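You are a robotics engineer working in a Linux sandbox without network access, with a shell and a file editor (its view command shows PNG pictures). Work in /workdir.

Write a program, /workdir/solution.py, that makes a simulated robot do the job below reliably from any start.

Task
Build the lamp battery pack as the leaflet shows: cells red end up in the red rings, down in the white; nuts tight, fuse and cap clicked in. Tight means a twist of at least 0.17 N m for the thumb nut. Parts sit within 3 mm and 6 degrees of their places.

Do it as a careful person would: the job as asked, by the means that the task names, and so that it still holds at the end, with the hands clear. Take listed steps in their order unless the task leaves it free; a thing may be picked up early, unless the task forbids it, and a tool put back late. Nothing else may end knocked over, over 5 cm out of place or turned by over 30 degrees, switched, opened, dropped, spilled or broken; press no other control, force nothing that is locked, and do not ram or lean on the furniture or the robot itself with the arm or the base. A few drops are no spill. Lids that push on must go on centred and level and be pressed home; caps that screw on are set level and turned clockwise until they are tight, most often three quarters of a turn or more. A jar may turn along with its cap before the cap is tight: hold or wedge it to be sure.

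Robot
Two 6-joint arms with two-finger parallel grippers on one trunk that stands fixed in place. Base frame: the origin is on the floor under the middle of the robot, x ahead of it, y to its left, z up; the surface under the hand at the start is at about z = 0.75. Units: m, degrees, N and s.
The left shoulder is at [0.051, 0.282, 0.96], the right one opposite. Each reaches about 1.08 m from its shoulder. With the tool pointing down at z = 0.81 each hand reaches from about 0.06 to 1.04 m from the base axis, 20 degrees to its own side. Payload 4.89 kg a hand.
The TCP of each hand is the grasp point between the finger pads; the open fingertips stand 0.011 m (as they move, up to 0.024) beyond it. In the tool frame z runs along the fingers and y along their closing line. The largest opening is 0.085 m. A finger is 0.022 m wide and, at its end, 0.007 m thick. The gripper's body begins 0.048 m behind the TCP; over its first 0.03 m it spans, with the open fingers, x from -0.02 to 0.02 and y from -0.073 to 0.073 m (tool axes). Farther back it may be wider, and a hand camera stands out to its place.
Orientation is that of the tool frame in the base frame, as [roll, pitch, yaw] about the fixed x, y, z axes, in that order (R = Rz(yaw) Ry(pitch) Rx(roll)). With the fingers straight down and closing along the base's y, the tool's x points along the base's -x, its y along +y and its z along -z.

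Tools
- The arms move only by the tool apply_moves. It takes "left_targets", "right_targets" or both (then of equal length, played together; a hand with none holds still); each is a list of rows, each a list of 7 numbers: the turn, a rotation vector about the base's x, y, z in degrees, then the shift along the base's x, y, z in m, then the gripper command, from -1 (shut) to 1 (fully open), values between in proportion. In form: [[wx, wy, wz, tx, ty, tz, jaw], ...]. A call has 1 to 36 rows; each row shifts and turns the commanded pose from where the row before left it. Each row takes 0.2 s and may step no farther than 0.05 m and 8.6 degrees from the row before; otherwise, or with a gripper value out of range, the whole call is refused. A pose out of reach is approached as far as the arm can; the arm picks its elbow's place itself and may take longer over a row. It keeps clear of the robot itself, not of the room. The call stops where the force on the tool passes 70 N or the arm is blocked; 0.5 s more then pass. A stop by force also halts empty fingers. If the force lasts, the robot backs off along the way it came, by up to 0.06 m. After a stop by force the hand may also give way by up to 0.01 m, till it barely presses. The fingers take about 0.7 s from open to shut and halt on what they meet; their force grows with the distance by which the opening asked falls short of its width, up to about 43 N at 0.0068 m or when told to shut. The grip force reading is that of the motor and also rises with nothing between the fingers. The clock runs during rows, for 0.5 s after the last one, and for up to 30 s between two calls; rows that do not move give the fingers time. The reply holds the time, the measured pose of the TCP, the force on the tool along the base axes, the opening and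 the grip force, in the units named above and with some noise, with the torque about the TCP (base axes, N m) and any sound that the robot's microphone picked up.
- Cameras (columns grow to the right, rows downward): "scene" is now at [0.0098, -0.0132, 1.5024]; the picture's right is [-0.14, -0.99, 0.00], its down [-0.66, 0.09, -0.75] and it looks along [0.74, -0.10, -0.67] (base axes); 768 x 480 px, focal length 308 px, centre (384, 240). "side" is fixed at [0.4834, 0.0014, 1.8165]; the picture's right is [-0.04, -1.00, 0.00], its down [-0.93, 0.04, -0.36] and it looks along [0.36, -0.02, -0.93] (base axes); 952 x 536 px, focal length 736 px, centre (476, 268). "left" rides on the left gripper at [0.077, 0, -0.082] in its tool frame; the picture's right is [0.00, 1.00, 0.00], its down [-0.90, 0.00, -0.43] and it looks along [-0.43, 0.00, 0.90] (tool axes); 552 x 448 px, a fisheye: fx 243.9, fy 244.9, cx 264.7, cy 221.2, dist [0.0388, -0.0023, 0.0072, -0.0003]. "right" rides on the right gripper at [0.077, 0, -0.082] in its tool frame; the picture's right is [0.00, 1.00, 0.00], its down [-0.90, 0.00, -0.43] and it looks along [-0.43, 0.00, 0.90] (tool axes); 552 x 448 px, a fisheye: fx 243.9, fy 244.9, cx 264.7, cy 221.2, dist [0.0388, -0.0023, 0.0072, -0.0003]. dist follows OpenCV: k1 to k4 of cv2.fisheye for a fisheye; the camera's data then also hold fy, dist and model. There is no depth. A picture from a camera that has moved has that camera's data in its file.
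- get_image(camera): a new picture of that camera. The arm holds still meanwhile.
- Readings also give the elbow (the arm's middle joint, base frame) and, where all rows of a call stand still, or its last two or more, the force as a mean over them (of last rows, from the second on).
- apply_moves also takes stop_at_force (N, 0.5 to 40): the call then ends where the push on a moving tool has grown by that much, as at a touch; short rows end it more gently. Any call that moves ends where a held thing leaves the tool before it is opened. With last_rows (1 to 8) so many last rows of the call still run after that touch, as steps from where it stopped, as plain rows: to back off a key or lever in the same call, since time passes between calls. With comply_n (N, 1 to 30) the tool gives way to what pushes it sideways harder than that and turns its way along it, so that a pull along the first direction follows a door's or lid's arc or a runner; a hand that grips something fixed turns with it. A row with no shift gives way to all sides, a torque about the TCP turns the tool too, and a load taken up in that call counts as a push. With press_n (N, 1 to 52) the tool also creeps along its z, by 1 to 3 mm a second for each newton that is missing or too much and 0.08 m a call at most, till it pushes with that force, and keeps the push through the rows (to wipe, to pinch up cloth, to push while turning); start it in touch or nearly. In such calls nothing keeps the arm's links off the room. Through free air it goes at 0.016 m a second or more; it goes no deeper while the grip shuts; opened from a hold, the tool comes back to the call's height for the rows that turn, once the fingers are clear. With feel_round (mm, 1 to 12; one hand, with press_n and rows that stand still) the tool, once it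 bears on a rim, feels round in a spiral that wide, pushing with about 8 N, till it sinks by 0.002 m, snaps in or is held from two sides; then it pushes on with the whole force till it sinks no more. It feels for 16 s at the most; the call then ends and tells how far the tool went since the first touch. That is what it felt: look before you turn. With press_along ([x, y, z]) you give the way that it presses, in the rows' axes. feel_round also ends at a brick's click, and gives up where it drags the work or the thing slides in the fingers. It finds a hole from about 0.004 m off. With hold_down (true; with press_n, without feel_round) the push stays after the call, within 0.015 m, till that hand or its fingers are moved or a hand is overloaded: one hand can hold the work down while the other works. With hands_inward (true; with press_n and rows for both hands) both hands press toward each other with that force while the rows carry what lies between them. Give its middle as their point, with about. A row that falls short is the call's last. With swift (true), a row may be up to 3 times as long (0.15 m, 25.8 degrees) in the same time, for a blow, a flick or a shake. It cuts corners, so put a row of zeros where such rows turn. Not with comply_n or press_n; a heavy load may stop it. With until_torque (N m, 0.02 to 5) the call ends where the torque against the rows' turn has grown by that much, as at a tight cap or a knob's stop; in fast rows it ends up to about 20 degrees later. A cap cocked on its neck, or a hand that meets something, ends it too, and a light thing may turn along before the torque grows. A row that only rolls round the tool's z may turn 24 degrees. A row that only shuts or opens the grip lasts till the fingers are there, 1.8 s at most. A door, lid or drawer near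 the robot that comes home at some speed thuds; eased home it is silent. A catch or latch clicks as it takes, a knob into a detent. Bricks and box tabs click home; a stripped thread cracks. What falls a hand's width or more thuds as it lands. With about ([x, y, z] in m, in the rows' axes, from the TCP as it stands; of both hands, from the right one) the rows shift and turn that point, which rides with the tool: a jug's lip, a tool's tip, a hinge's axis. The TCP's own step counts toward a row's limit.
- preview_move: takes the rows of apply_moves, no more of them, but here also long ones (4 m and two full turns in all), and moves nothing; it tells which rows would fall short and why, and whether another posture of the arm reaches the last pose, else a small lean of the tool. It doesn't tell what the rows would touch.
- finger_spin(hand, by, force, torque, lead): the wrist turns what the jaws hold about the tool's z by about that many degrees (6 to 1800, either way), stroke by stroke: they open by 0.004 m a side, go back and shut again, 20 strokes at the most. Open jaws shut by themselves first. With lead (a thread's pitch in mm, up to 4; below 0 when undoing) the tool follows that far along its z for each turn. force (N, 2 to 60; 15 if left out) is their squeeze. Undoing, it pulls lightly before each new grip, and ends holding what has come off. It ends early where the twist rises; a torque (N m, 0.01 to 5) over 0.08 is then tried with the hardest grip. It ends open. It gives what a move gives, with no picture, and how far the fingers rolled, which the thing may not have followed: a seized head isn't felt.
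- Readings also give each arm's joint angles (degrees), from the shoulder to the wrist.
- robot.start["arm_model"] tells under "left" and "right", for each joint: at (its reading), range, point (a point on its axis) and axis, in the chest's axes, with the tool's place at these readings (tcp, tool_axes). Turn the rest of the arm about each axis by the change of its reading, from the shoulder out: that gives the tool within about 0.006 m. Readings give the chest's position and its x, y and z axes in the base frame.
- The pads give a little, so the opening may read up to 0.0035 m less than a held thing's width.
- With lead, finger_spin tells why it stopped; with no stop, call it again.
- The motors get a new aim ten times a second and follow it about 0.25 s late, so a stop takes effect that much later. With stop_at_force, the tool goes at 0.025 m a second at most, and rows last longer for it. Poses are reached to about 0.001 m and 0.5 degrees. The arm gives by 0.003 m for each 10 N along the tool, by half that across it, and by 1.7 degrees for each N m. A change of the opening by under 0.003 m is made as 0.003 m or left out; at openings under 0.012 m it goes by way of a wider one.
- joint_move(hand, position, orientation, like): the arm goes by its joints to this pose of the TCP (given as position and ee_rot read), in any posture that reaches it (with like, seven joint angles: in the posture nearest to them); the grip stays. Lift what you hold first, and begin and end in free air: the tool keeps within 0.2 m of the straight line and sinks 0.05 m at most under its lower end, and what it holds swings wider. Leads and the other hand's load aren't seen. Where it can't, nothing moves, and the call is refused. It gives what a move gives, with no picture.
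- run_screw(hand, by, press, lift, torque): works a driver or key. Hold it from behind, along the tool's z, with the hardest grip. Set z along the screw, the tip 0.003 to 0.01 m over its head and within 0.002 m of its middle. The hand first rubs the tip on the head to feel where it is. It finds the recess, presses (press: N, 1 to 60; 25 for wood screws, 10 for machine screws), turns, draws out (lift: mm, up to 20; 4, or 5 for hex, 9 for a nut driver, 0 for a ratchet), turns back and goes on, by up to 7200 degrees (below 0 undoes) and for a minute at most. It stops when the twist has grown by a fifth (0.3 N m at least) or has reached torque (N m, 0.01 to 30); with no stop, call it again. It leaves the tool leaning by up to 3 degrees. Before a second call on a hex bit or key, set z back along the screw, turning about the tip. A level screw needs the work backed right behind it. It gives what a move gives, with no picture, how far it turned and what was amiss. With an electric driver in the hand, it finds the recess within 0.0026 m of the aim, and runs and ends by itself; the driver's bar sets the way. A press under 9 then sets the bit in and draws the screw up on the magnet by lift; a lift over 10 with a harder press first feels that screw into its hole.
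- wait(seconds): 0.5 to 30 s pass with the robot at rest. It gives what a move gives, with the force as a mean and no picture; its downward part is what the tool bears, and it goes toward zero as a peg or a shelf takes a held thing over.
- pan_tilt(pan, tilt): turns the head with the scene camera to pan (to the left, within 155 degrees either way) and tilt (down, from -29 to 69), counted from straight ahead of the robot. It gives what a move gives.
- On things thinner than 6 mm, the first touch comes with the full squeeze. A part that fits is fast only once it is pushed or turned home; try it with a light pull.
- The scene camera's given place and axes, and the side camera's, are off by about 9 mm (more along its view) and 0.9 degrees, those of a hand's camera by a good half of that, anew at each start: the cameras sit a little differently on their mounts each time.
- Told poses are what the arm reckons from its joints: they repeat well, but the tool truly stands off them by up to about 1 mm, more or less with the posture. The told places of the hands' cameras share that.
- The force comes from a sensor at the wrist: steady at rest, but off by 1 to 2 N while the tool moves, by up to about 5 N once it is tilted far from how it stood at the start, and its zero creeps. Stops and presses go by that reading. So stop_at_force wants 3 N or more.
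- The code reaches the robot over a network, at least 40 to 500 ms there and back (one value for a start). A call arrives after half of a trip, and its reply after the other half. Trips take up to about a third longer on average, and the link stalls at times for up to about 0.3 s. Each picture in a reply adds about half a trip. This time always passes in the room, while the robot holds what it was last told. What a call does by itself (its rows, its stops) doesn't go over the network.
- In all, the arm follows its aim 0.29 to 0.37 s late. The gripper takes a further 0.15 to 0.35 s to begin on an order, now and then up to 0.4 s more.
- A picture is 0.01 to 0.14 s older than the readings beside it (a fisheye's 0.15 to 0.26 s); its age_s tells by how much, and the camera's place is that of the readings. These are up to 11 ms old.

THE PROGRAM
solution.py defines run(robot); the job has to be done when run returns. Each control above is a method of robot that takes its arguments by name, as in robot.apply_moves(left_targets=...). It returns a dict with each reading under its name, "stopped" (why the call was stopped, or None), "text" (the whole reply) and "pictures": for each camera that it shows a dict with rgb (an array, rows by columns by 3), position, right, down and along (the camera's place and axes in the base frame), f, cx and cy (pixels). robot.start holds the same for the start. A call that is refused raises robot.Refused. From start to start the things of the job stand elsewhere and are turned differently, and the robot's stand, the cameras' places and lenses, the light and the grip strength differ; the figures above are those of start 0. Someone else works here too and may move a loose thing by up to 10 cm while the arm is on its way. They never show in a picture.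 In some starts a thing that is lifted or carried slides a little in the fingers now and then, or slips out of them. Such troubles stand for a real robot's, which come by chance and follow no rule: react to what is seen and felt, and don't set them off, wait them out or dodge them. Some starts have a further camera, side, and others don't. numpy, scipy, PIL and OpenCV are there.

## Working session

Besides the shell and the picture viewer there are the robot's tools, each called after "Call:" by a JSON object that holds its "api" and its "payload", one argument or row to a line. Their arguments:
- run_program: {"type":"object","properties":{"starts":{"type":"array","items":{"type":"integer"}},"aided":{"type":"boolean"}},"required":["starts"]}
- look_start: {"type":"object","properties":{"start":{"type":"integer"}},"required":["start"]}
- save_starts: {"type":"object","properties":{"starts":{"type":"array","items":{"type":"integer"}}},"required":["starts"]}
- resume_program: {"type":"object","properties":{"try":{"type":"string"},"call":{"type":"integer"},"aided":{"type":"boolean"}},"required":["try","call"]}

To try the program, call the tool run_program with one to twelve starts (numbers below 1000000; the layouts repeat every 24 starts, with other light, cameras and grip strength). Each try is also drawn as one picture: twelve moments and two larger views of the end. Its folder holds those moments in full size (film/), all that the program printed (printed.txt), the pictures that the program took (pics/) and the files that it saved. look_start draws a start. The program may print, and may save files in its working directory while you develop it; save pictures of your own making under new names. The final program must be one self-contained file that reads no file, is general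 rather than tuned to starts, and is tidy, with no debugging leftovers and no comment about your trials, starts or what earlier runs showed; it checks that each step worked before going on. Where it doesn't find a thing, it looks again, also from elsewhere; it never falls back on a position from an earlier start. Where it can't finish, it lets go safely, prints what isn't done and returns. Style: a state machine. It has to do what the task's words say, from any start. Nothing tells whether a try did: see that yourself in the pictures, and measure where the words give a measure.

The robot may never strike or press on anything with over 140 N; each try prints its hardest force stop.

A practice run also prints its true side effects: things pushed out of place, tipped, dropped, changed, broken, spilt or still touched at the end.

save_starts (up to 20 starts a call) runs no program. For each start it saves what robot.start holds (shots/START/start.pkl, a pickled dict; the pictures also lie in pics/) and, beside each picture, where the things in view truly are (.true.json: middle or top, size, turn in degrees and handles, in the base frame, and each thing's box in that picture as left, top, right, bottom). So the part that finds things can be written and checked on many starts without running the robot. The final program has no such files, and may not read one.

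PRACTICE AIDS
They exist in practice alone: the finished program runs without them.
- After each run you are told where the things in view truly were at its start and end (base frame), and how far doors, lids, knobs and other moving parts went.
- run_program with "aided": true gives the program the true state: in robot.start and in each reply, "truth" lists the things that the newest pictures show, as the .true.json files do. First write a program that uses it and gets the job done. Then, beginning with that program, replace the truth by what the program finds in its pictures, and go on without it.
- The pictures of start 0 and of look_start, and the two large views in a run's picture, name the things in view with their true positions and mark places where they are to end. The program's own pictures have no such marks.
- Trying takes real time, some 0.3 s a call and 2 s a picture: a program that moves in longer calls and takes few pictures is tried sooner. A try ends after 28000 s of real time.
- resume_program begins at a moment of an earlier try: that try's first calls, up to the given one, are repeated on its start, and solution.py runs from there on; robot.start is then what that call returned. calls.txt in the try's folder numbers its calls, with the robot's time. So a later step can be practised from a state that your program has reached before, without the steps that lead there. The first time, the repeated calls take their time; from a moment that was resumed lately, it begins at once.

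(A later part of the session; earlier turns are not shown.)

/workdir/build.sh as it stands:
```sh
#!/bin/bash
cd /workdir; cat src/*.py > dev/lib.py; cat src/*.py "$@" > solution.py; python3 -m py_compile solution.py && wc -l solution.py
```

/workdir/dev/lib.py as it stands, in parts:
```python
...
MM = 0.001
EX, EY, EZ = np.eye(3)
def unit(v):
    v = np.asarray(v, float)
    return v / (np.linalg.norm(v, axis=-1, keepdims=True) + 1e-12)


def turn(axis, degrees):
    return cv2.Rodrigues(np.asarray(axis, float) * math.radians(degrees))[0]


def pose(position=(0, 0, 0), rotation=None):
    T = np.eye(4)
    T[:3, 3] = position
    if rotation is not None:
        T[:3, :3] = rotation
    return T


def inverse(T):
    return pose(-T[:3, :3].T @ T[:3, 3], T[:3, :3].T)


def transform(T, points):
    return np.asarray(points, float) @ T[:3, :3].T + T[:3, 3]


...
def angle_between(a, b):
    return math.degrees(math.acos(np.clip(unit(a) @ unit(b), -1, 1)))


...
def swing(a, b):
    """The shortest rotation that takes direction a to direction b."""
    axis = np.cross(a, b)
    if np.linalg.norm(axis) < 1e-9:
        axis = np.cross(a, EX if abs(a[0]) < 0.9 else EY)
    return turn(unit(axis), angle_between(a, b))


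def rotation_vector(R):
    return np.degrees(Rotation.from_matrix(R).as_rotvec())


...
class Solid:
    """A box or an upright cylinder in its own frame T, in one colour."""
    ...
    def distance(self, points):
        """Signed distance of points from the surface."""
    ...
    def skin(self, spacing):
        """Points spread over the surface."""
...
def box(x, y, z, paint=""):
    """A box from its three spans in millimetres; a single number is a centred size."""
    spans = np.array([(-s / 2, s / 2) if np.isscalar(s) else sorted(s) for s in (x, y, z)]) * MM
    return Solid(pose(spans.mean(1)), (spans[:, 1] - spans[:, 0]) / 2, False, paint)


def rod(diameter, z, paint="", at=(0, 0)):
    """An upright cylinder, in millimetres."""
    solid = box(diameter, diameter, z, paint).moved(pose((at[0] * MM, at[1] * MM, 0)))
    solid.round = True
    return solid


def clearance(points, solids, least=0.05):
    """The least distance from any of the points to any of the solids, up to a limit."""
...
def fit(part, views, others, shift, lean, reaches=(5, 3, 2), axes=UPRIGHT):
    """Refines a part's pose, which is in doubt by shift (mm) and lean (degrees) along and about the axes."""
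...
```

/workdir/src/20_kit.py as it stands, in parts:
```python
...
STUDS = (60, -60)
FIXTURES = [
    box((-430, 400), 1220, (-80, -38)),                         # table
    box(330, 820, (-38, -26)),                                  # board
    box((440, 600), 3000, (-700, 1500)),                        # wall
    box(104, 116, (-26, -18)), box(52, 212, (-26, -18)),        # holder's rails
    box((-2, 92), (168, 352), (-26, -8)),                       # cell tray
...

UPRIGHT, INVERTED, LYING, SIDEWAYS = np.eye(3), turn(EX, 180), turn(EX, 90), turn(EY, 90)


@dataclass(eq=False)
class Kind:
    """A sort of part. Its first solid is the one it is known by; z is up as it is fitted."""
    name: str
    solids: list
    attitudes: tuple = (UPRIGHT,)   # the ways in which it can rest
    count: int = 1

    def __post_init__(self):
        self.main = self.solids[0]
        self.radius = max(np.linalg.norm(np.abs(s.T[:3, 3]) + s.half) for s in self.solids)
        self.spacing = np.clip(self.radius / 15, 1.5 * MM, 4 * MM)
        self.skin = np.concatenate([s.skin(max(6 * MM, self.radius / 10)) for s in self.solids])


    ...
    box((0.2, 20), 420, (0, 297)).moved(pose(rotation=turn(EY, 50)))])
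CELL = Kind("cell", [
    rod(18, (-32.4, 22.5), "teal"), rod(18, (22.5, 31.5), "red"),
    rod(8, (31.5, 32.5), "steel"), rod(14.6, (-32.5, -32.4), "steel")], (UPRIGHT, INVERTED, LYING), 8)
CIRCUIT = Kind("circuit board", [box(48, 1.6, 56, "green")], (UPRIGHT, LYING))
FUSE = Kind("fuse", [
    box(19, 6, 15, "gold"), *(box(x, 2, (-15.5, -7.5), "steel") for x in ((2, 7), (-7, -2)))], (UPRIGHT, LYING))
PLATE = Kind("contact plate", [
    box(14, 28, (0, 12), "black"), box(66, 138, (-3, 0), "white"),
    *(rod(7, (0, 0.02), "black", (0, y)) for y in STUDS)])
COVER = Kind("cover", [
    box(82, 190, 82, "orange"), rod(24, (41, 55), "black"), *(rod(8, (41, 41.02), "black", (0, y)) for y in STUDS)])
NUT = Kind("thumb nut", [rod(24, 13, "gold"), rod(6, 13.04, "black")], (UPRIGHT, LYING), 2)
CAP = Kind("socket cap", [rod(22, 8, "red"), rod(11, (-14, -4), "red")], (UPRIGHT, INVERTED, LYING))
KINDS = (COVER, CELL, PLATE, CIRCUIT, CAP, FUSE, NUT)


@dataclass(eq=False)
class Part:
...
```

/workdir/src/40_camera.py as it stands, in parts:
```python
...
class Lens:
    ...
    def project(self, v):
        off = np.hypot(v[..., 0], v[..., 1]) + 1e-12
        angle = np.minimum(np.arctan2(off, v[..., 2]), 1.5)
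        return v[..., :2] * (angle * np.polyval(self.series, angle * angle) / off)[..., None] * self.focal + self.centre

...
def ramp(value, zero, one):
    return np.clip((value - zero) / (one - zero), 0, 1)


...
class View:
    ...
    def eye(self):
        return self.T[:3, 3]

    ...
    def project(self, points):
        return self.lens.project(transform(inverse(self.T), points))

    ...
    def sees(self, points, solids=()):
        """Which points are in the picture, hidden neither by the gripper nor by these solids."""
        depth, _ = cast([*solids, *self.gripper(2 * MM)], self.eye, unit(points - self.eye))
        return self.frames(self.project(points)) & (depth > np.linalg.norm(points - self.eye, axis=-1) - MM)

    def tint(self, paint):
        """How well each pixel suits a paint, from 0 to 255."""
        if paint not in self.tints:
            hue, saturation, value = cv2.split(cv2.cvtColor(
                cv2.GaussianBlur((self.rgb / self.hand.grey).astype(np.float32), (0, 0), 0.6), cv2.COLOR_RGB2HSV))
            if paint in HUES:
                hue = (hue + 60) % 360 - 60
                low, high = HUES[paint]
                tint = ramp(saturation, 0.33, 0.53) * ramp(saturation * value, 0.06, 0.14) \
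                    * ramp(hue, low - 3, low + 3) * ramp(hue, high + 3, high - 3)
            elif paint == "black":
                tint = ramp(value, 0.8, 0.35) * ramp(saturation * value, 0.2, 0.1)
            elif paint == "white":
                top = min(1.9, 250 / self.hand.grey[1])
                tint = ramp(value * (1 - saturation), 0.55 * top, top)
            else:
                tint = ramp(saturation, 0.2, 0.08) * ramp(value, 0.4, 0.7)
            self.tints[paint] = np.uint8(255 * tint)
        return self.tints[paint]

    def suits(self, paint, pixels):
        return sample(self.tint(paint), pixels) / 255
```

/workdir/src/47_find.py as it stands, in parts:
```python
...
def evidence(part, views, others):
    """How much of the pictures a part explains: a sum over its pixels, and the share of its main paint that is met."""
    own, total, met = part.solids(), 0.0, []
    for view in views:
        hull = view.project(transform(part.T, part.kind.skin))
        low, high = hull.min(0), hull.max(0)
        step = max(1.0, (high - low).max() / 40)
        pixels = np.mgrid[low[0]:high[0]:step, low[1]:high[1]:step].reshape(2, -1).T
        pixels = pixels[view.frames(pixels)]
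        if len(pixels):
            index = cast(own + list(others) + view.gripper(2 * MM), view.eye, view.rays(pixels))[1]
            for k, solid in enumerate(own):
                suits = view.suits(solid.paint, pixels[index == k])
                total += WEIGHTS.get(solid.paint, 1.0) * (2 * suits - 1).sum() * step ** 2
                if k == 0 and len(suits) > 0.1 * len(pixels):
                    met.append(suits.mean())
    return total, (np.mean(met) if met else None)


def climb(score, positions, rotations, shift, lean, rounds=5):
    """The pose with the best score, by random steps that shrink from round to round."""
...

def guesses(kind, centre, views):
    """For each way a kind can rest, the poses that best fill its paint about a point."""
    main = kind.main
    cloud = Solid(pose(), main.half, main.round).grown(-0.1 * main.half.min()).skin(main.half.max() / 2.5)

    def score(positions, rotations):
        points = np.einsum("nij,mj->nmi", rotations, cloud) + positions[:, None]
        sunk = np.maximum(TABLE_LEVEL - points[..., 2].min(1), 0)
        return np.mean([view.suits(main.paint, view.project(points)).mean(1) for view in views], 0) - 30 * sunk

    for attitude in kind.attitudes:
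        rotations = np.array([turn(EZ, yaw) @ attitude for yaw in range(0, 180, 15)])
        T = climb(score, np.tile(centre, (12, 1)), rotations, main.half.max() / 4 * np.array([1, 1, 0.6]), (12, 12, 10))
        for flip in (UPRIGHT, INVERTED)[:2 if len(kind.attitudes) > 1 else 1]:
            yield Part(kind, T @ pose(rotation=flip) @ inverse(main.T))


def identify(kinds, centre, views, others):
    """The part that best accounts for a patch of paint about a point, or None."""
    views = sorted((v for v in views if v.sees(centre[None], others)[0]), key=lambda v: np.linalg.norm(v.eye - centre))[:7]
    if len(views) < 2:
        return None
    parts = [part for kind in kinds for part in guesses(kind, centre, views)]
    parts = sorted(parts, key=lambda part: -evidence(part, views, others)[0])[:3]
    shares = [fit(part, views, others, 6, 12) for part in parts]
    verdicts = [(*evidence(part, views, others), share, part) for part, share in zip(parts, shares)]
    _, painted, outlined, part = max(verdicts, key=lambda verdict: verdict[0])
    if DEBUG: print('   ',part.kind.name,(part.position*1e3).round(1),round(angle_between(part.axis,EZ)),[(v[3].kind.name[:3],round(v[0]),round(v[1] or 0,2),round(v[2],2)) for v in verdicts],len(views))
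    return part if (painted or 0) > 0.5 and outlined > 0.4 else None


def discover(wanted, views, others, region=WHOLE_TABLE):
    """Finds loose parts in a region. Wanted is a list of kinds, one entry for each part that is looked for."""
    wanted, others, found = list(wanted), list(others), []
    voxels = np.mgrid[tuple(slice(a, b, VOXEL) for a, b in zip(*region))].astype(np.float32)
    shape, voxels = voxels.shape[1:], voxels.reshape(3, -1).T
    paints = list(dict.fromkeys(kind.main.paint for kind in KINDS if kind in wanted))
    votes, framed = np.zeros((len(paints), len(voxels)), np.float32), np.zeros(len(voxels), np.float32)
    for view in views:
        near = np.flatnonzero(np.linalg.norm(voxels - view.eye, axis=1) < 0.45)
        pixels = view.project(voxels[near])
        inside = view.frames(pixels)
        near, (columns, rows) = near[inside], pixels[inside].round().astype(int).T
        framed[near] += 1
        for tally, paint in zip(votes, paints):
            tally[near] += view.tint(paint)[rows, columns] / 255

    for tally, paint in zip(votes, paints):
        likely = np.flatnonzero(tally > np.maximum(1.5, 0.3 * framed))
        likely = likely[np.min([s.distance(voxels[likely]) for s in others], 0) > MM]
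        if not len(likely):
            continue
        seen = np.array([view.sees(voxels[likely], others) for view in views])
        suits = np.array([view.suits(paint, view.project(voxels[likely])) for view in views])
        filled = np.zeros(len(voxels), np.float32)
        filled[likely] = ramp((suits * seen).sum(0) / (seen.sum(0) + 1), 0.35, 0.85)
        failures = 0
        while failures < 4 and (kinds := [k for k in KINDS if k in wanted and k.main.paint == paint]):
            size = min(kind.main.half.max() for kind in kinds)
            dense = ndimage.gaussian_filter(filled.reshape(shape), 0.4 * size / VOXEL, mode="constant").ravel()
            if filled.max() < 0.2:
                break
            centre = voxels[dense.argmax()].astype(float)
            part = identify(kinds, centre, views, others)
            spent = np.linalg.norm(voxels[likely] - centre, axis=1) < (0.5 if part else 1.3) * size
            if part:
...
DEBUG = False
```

View /workdir/pics/a.png

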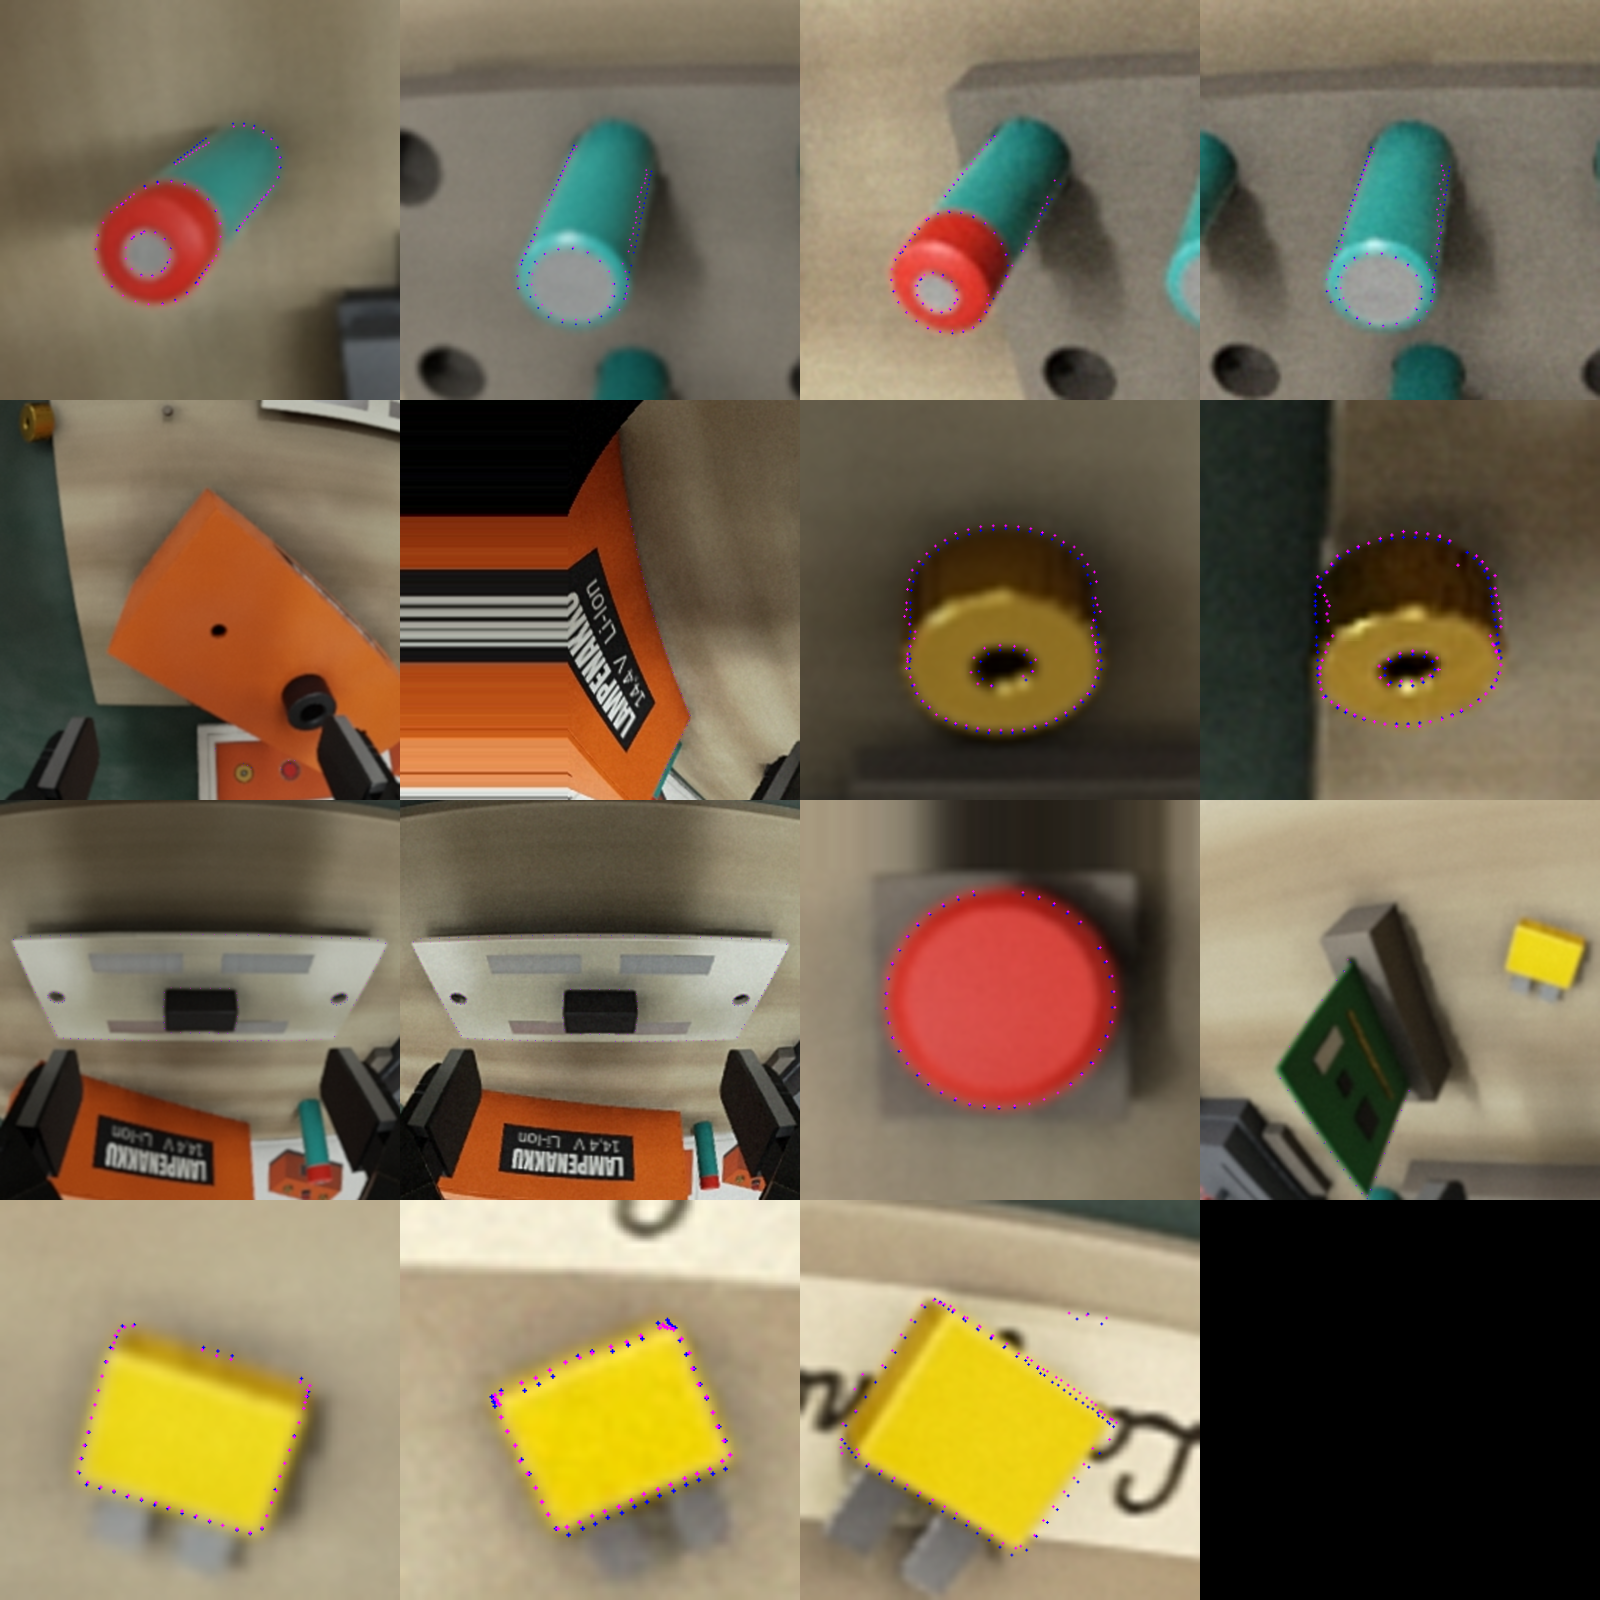

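```bash
cd /workdir && python3 - <<'EOF'
s=open('src/20_kit.py').read()
a=s.index('CELL = Kind'); b=s.index('@dataclass(eq=False)\nclass Part')
s=s[:a]+'''CELL = Kind("cell", [
    rod(18, (-32, 20.2), "teal"), rod(18, (20.2, 31.2), "red"),
    rod(7.4, (31.2, 32.5), "steel"), rod(14.6, (-32.5, -32), "steel")], count=8)
CIRCUIT = Kind("circuit board", [box(48, 1.6, 56, "green")])
FUSE = Kind("fuse", [box(19, 6, 15, "gold"), *(box(x, 2.4, (-15.5, -7.5), "steel") for x in ((2, 7), (-7, -2)))])
PLATE = Kind("contact plate", [
    box(14, 28, (0, 12), "black"), box(66, 138, (-3, 0), "white"),
    *(rod(7.4, (0, 0.02), "black", (0, y)) for y in STUDS)], topples=False)
COVER = Kind("cover", [
    box(82, 190, 80, "orange"), rod(25, (40, 56), "black"),
    *(rod(7, (40, 40.02), "black", (0, y)) for y in STUDS)], topples=False)
NUT = Kind("thumb nut", [rod(23.5, 12.4, "gold"), rod(20, 13, "gold"), rod(6.4, 13.04, "black")], count=2)
CAP = Kind("socket cap", [rod(22, (-3.6, 2.8), "red"), rod(19, 8, "red"), rod(11, (-14, -4), "red")])
KINDS = (COVER, CELL, CIRCUIT, CAP, FUSE, NUT, PLATE)


'''+s[b:]
s=s.replace('''    attitudes: tuple = (UPRIGHT,)   # the ways in which it can rest
    count: int = 1
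''','''    count: int = 1
    topples: bool = True
''').replace("UPRIGHT, INVERTED, LYING, SIDEWAYS = np.eye(3), turn(EX, 180), turn(EX, 90), turn(EY, 90)","UPRIGHT, INVERTED, LYING = np.eye(3), turn(EX, 180), turn(EX, 90)")
s=s.rstrip('\n')+'''

    def levelled(self):
        """The nearest pose in which the part stands or lies flat."""
        R = self.T[:3, :3]
        ups = [EZ, -EZ] + ([unit(R[2] * (1, 1, 0))] if self.kind.main.round else [EX, -EX, EY, -EY])
        return pose(self.position, swing(R @ max(ups, key=lambda up: R[2] @ up), EZ) @ R)

    @property
    def leans(self):
        return np.linalg.norm(rotation_vector(self.levelled()[:3, :3] @ self.T[:3, :3].T)) > 4


'''
open('src/20_kit.py','w').write(s)
s=open('src/47_find.py').read()
a=s.index('def guesses'); b=s.index('def discover')
s=s[:a]+'''def guesses(kind, centre, views):
    """Poses that fill a kind's paint about a point: standing and lying, flat and askew, either way up."""
    main = kind.main
    cloud = Solid(pose(), main.half, main.round).skin(main.half.max() / 2.5)
    shift = main.half.max() / 4 * np.array([1, 1, 0.6])

    def score(positions, rotations):
        points = np.einsum("nij,mj->nmi", rotations, cloud) + positions[:, None]
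        sunk = np.maximum(-np.minimum(*(ground.distance(points).min(1) for ground in FIXTURES[:2])), 0)
        return np.mean([view.suits(main.paint, view.project(points)).mean(1) for view in views], 0) - 30 * sunk

    for attitude in (UPRIGHT, LYING)[:1 + kind.topples]:
        rotations = np.array([turn(EZ, yaw) @ attitude for yaw in range(0, 180, 15)])
        poses = [climb(score, np.tile(centre, (12, 1)), rotations, shift, (0, 0, 10))]
        if kind.topples:
            poses.append(climb(score, poses[0][None, :3, 3], poses[0][None, :3, :3], shift / 3, 20))
        for T, flip in itertools.product(poses, (UPRIGHT, INVERTED)[:1 + kind.topples]):
            yield Part(kind, T @ pose(rotation=flip) @ inverse(main.T))


def refit(part, views, others, shift, reaches=(5, 3, 2)):
    """Fits a resting part, keeping it flat unless it clearly leans."""
    if part.leans:
        return fit(part, views, others, shift, 2 * shift, reaches)
    part.T = part.levelled()
    return fit(part, views, others, shift, (0.3, 0.3, 2 * shift), reaches)


def identify(kinds, centre, views, others):
    """The part that best accounts for a patch of paint about a point, or None."""
    views = sorted((v for v in views if v.sees(centre[None], others)[0]), key=lambda v: np.linalg.norm(v.eye - centre))[:7]
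    if len(views) < 2:
        return None
    verdicts = []
    for kind in kinds:
        parts = sorted(guesses(kind, centre, views), key=lambda part: -evidence(part, views, others)[0])
        for part in [p for p in parts if not p.leans][:2] + [p for p in parts if p.leans][:1]:
            outlined = refit(part, views, others, 6)
            total, painted = evidence(part, views, others)
            sunk = clearance(transform(part.T, kind.skin), FIXTURES[:2]) < -3 * MM
            if DEBUG: print('   ',kind.name,(part.position*1e3).round(1),round(angle_between(part.axis,EZ)),round(total),round(painted,2),round(outlined,2),'sunk'*int(sunk),len(views))
            if painted > 0.45 and outlined > 0.4 and total > 0 and not sunk:
                verdicts.append((total * outlined * (0.85 if part.leans else 1), part))
    if DEBUG: print()
    return max(verdicts, key=lambda verdict: verdict[0])[1] if verdicts else None


'''+s[b:]
s=s.replace("(np.mean(met) if met else None)","np.mean(met or 0)")
s=s.replace('''        for tally, paint in zip(votes, paints):
            tally[near] += view.tint(paint)[rows, columns] / 255
''','''        for tally, paint in zip(votes, paints):
            tally[near] += view.tint(paint)[rows, columns] / 255
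''').replace('''    paints = list(dict.fromkeys(kind.main.paint for kind in KINDS if kind in wanted))''','''    cues = {kind: "knob" if kind is PLATE else kind.main.paint for kind in KINDS if kind in wanted}
    paints = list(dict.fromkeys(cues.values()))''').replace("[k for k in KINDS if k in wanted and k.main.paint == paint]","[k for k in cues if k in wanted and cues[k] == paint]")
open('src/47_find.py','w').write(s)
s=open('src/40_camera.py').read()
s=s.replace('''            elif paint == "white":''','''            elif paint == "knob":
                around = cv2.morphologyEx(self.tint("white"), cv2.MORPH_CLOSE, np.ones((25, 25)))
                tint = self.tint("black") / 255 * ramp(around, 20, 100)
            elif paint == "white":''')
open('src/40_camera.py','w').write(s)
EOF
./build.sh && cd dev && python3 t_find.py 12
```

```text
961 solution.py
   leaflet [202.4   0.3 -32.7] [ 0.26 -0.6   0.27] 0.550709939148073
    cover [  86.3 -254.8   13.7] 0 71929 0.95 0.87  7

    cell [209.5 283.6 -27.4] 90 2001 0.89 0.72  7
    cell [209.5 283.6 -27.4] 90 2001 0.89 0.72  7
    cell [210.4 283.6 -25.9] 95 1625 0.84 0.5  7

    cell [ 15.3 285.1  11.1] 180 1990 0.82 0.71  7
    cell [ 14.6 284.8  24.2] 0 637 0.87 0.49  7
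    cell [ 14.3 284.7   2.1] 176 1282 0.84 0.52 sunk 7

    cell [ 74.5 334.7  12.1] 180 1972 0.79 0.77  7
    cell [ 74.2 334.6  24.5] 0 260 0.84 0.53  7
    cell [ 74.2 334.4   1.1] 179 1177 0.8 0.5 sunk 7

    cell [ 75.  234.8  11.3] 180 3303 0.83 0.75  7
    cell [ 75.  234.8  24.3] 1 837 0.87 0.54  7
    cell [ 74.9 234.7   2.3] 178 2255 0.86 0.51 sunk 7

    cell [ 14.3 234.4  12.4] 180 1865 0.82 0.8  7
    cell [ 14.  234.2  25. ] 0 954 0.87 0.56  7
    cell [ 14.1 234.5   6.2] 179 1644 0.84 0.59  7

    cell [181.1 -81.8 -15.3] 179 530 0.62 0.28 sunk 7
    cell [196.  -82.1 -18.4] 90 583 0.67 0.35  7
    cell [197.2 -82.3 -13.8] 71 1669 0.68 0.43  7

    cell [ 33.9 130.    6.9] 0 3802 0.57 0.84  7
    cell [ 33.9 130.    6.9] 0 3802 0.57 0.84  7

    cell [-21.1 336.9   7.4] 1 1623 0.61 0.8  7
    cell [-21.8 336.6  -4.8] 179 -10 0.58 0.53 sunk 7
    cell [-29.8 331.3   5.2] 149 -1032 0.55 0.3  7

    circuit board [-89.9 201.5   5.1] 1 2098 0.57 0.68  7
    circuit board [-89.9 201.5   5.1] 179 2100 0.57 0.68  7
    circuit board [-90.5 205.9   5.1] 147 -1500 0.55 0.14  7

    socket cap [-90.  359.8  -6.2] 0 1755 0.94 0.84  7
    socket cap [-89.9 359.8  -9.3] 180 1714 0.97 0.78  7
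    socket cap [-89.5 359.8  -9.3] 152 1666 0.96 0.68  7

    fuse [  15.5 -383.9  -15.5] 0 696 0.94 0.47 sunk 6
    fuse [  16.3 -385.7  -15.4] 90 669 0.94 0.28  6
    fuse [  18.3 -387.3  -14.5] 64 653 0.94 0.54  6
    thumb nut [  17.9 -385.8  -19.9] 0 1215 0.9 0.79  6
    thumb nut [  17.9 -385.8  -19.9] 180 1215 0.9 0.79  6

    fuse [-182.5  354.9  -33. ] 90 862 0.99 0.72  7
    fuse [-182.9  355.1  -33.2] 90 758 0.99 0.6  7
    fuse [-182.6  354.9  -32.6] 87 814 0.99 0.78  7
    thumb nut [-182.8  357.6  -36.1] 90 813 0.91 0.52 sunk 7
    thumb nut [-182.8  357.6  -36.1] 90 812 0.91 0.52 sunk 7
    thumb nut [-182.9  355.2  -33.5] 82 864 0.89 0.7 sunk 7

    thumb nut [-154.5 -190.1  -20.3] 0 1601 0.86 0.63  7
    thumb nut [-154.4 -190.1  -20.3] 180 1601 0.87 0.63  7

    contact plate [ 180.4 -256.3  -32.9] 0 -2 0.0 0.11 sunk 5

    contact plate [ 172.7 -241.4  -27.4] 0 -37 0.0 0.13 sunk 5

    contact plate [324.8 222.3 -37.8] 0 -172 0.0 0.19 sunk 4

    contact plate [ 180.  -257.3  -33.1] 0 -10 0.0 0.12 sunk 5

12 14 leaflet (array([202.,   0., -33.]), array([ 0.3, -0.6,  0.3])) 3s 75s ['cell [ 3.2  0.  -3.7] tilt 71/50', 'cell [-0.4 -0.   2.1] tilt 180/180', 'cell [-0.4 -0.6  2.4] tilt 180/180', 'circuit board [ 0.1  0.5 -0.9] tilt 179/2', 'MISSING contact plate', 'fuse [ 0.5 -0.   2. ] tilt 90/90']
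```

```bash
cd /workdir; ls -la . src dev | head -100; wc -l src/*.py
```

```text
.:
total 92
drwxr-xr-x  9 agent agent  4096 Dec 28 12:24 .
drwxr-xr-x 22 root  root   4096 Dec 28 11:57 ..
drwxr-xr-x  2 agent agent  4096 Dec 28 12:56 __pycache__
-rwxr-xr-x  1 agent agent   140 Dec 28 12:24 build.sh
drwxr-xr-x  2 agent agent  4096 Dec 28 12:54 dev
drwxr-xr-x  2 agent agent  4096 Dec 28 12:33 pics
drwxr-xr-x 23 agent agent  4096 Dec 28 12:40 runs
drwxr-xr-x 82 agent agent  4096 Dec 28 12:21 shots
-rw-r--r--  1 agent agent 44320 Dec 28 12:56 solution.py
drwxr-xr-x  2 agent agent  4096 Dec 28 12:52 src
drwxr-xr-x  3 agent agent  4096 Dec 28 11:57 start0
-rw-r--r--  1 agent agent   714 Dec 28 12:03 truth.py

dev:
total 148716
drwxr-xr-x 2 agent agent      4096 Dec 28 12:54 .
drwxr-xr-x 9 agent agent      4096 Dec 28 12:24 ..
-rw-r--r-- 1 agent agent      1165 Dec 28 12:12 cal004.pkl
-rw-r--r-- 1 agent agent      9301 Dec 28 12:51 cal009.pkl
-rw-r--r-- 1 agent agent      3020 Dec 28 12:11 calib0.py
-rw-r--r-- 1 agent agent      1454 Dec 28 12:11 cam0.py
-rw-r--r-- 1 agent agent    677459 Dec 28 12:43 col.pkl
-rw-r--r-- 1 agent agent      2396 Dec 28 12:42 col.py
-rw-r--r-- 1 agent agent      3668 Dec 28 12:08 core0.py
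-rw-r--r-- 1 agent agent 151457596 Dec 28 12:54 data004.pkl
-rw-r--r-- 1 agent agent       363 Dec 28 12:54 dims.py
-rw-r--r-- 1 agent agent      3773 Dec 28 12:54 dims2.py
-rw-r--r-- 1 agent agent      2168 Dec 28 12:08 e1.py
-rw-r--r-- 1 agent agent       717 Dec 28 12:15 e2.py
-rw-r--r-- 1 agent agent      4389 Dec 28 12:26 e3.py
-rw-r--r-- 1 agent agent      1596 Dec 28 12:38 e4.py
-rw-r--r-- 1 agent agent       983 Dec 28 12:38 fake.py
-rw-r--r-- 1 agent agent      2641 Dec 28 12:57 found12.pkl
-rw-r--r-- 1 agent agent     44320 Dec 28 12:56 lib.py
-rw-r--r-- 1 agent agent      1174 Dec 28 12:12 meas.py
-rw-r--r-- 1 agent agent       605 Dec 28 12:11 mont.py
-rw-r--r-- 1 agent agent      1510 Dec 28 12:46 off.py
-rw-r--r-- 1 agent agent       924 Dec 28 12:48 t1.py
-rw-r--r-- 1 agent agent      1074 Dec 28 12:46 t_cal.py
-rw-r--r-- 1 agent agent      1612 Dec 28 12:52 t_find.py

src:
total 64
drwxr-xr-x 2 agent agent 4096 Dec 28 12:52 .
drwxr-xr-x 9 agent agent 4096 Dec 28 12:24 ..
-rw-r--r-- 1 agent agent 7475 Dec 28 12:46 10_geometry.py
-rw-r--r-- 1 agent agent 4062 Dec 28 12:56 20_kit.py
-rw-r--r-- 1 agent agent 4514 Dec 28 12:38 30_arm.py
-rw-r--r-- 1 agent agent 4910 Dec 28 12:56 40_camera.py
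-rw-r--r-- 1 agent agent 7735 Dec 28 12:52 45_vision.py
-rw-r--r-- 1 agent agent 8450 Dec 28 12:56 47_find.py
-rw-r--r-- 1 agent agent 7174 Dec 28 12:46 50_hand.py
  192 src/10_geometry.py
   92 src/20_kit.py
   94 src/30_arm.py
  113 src/40_camera.py
  153 src/45_vision.py
  154 src/47_find.py
  163 src/50_hand.py
  961 total
```

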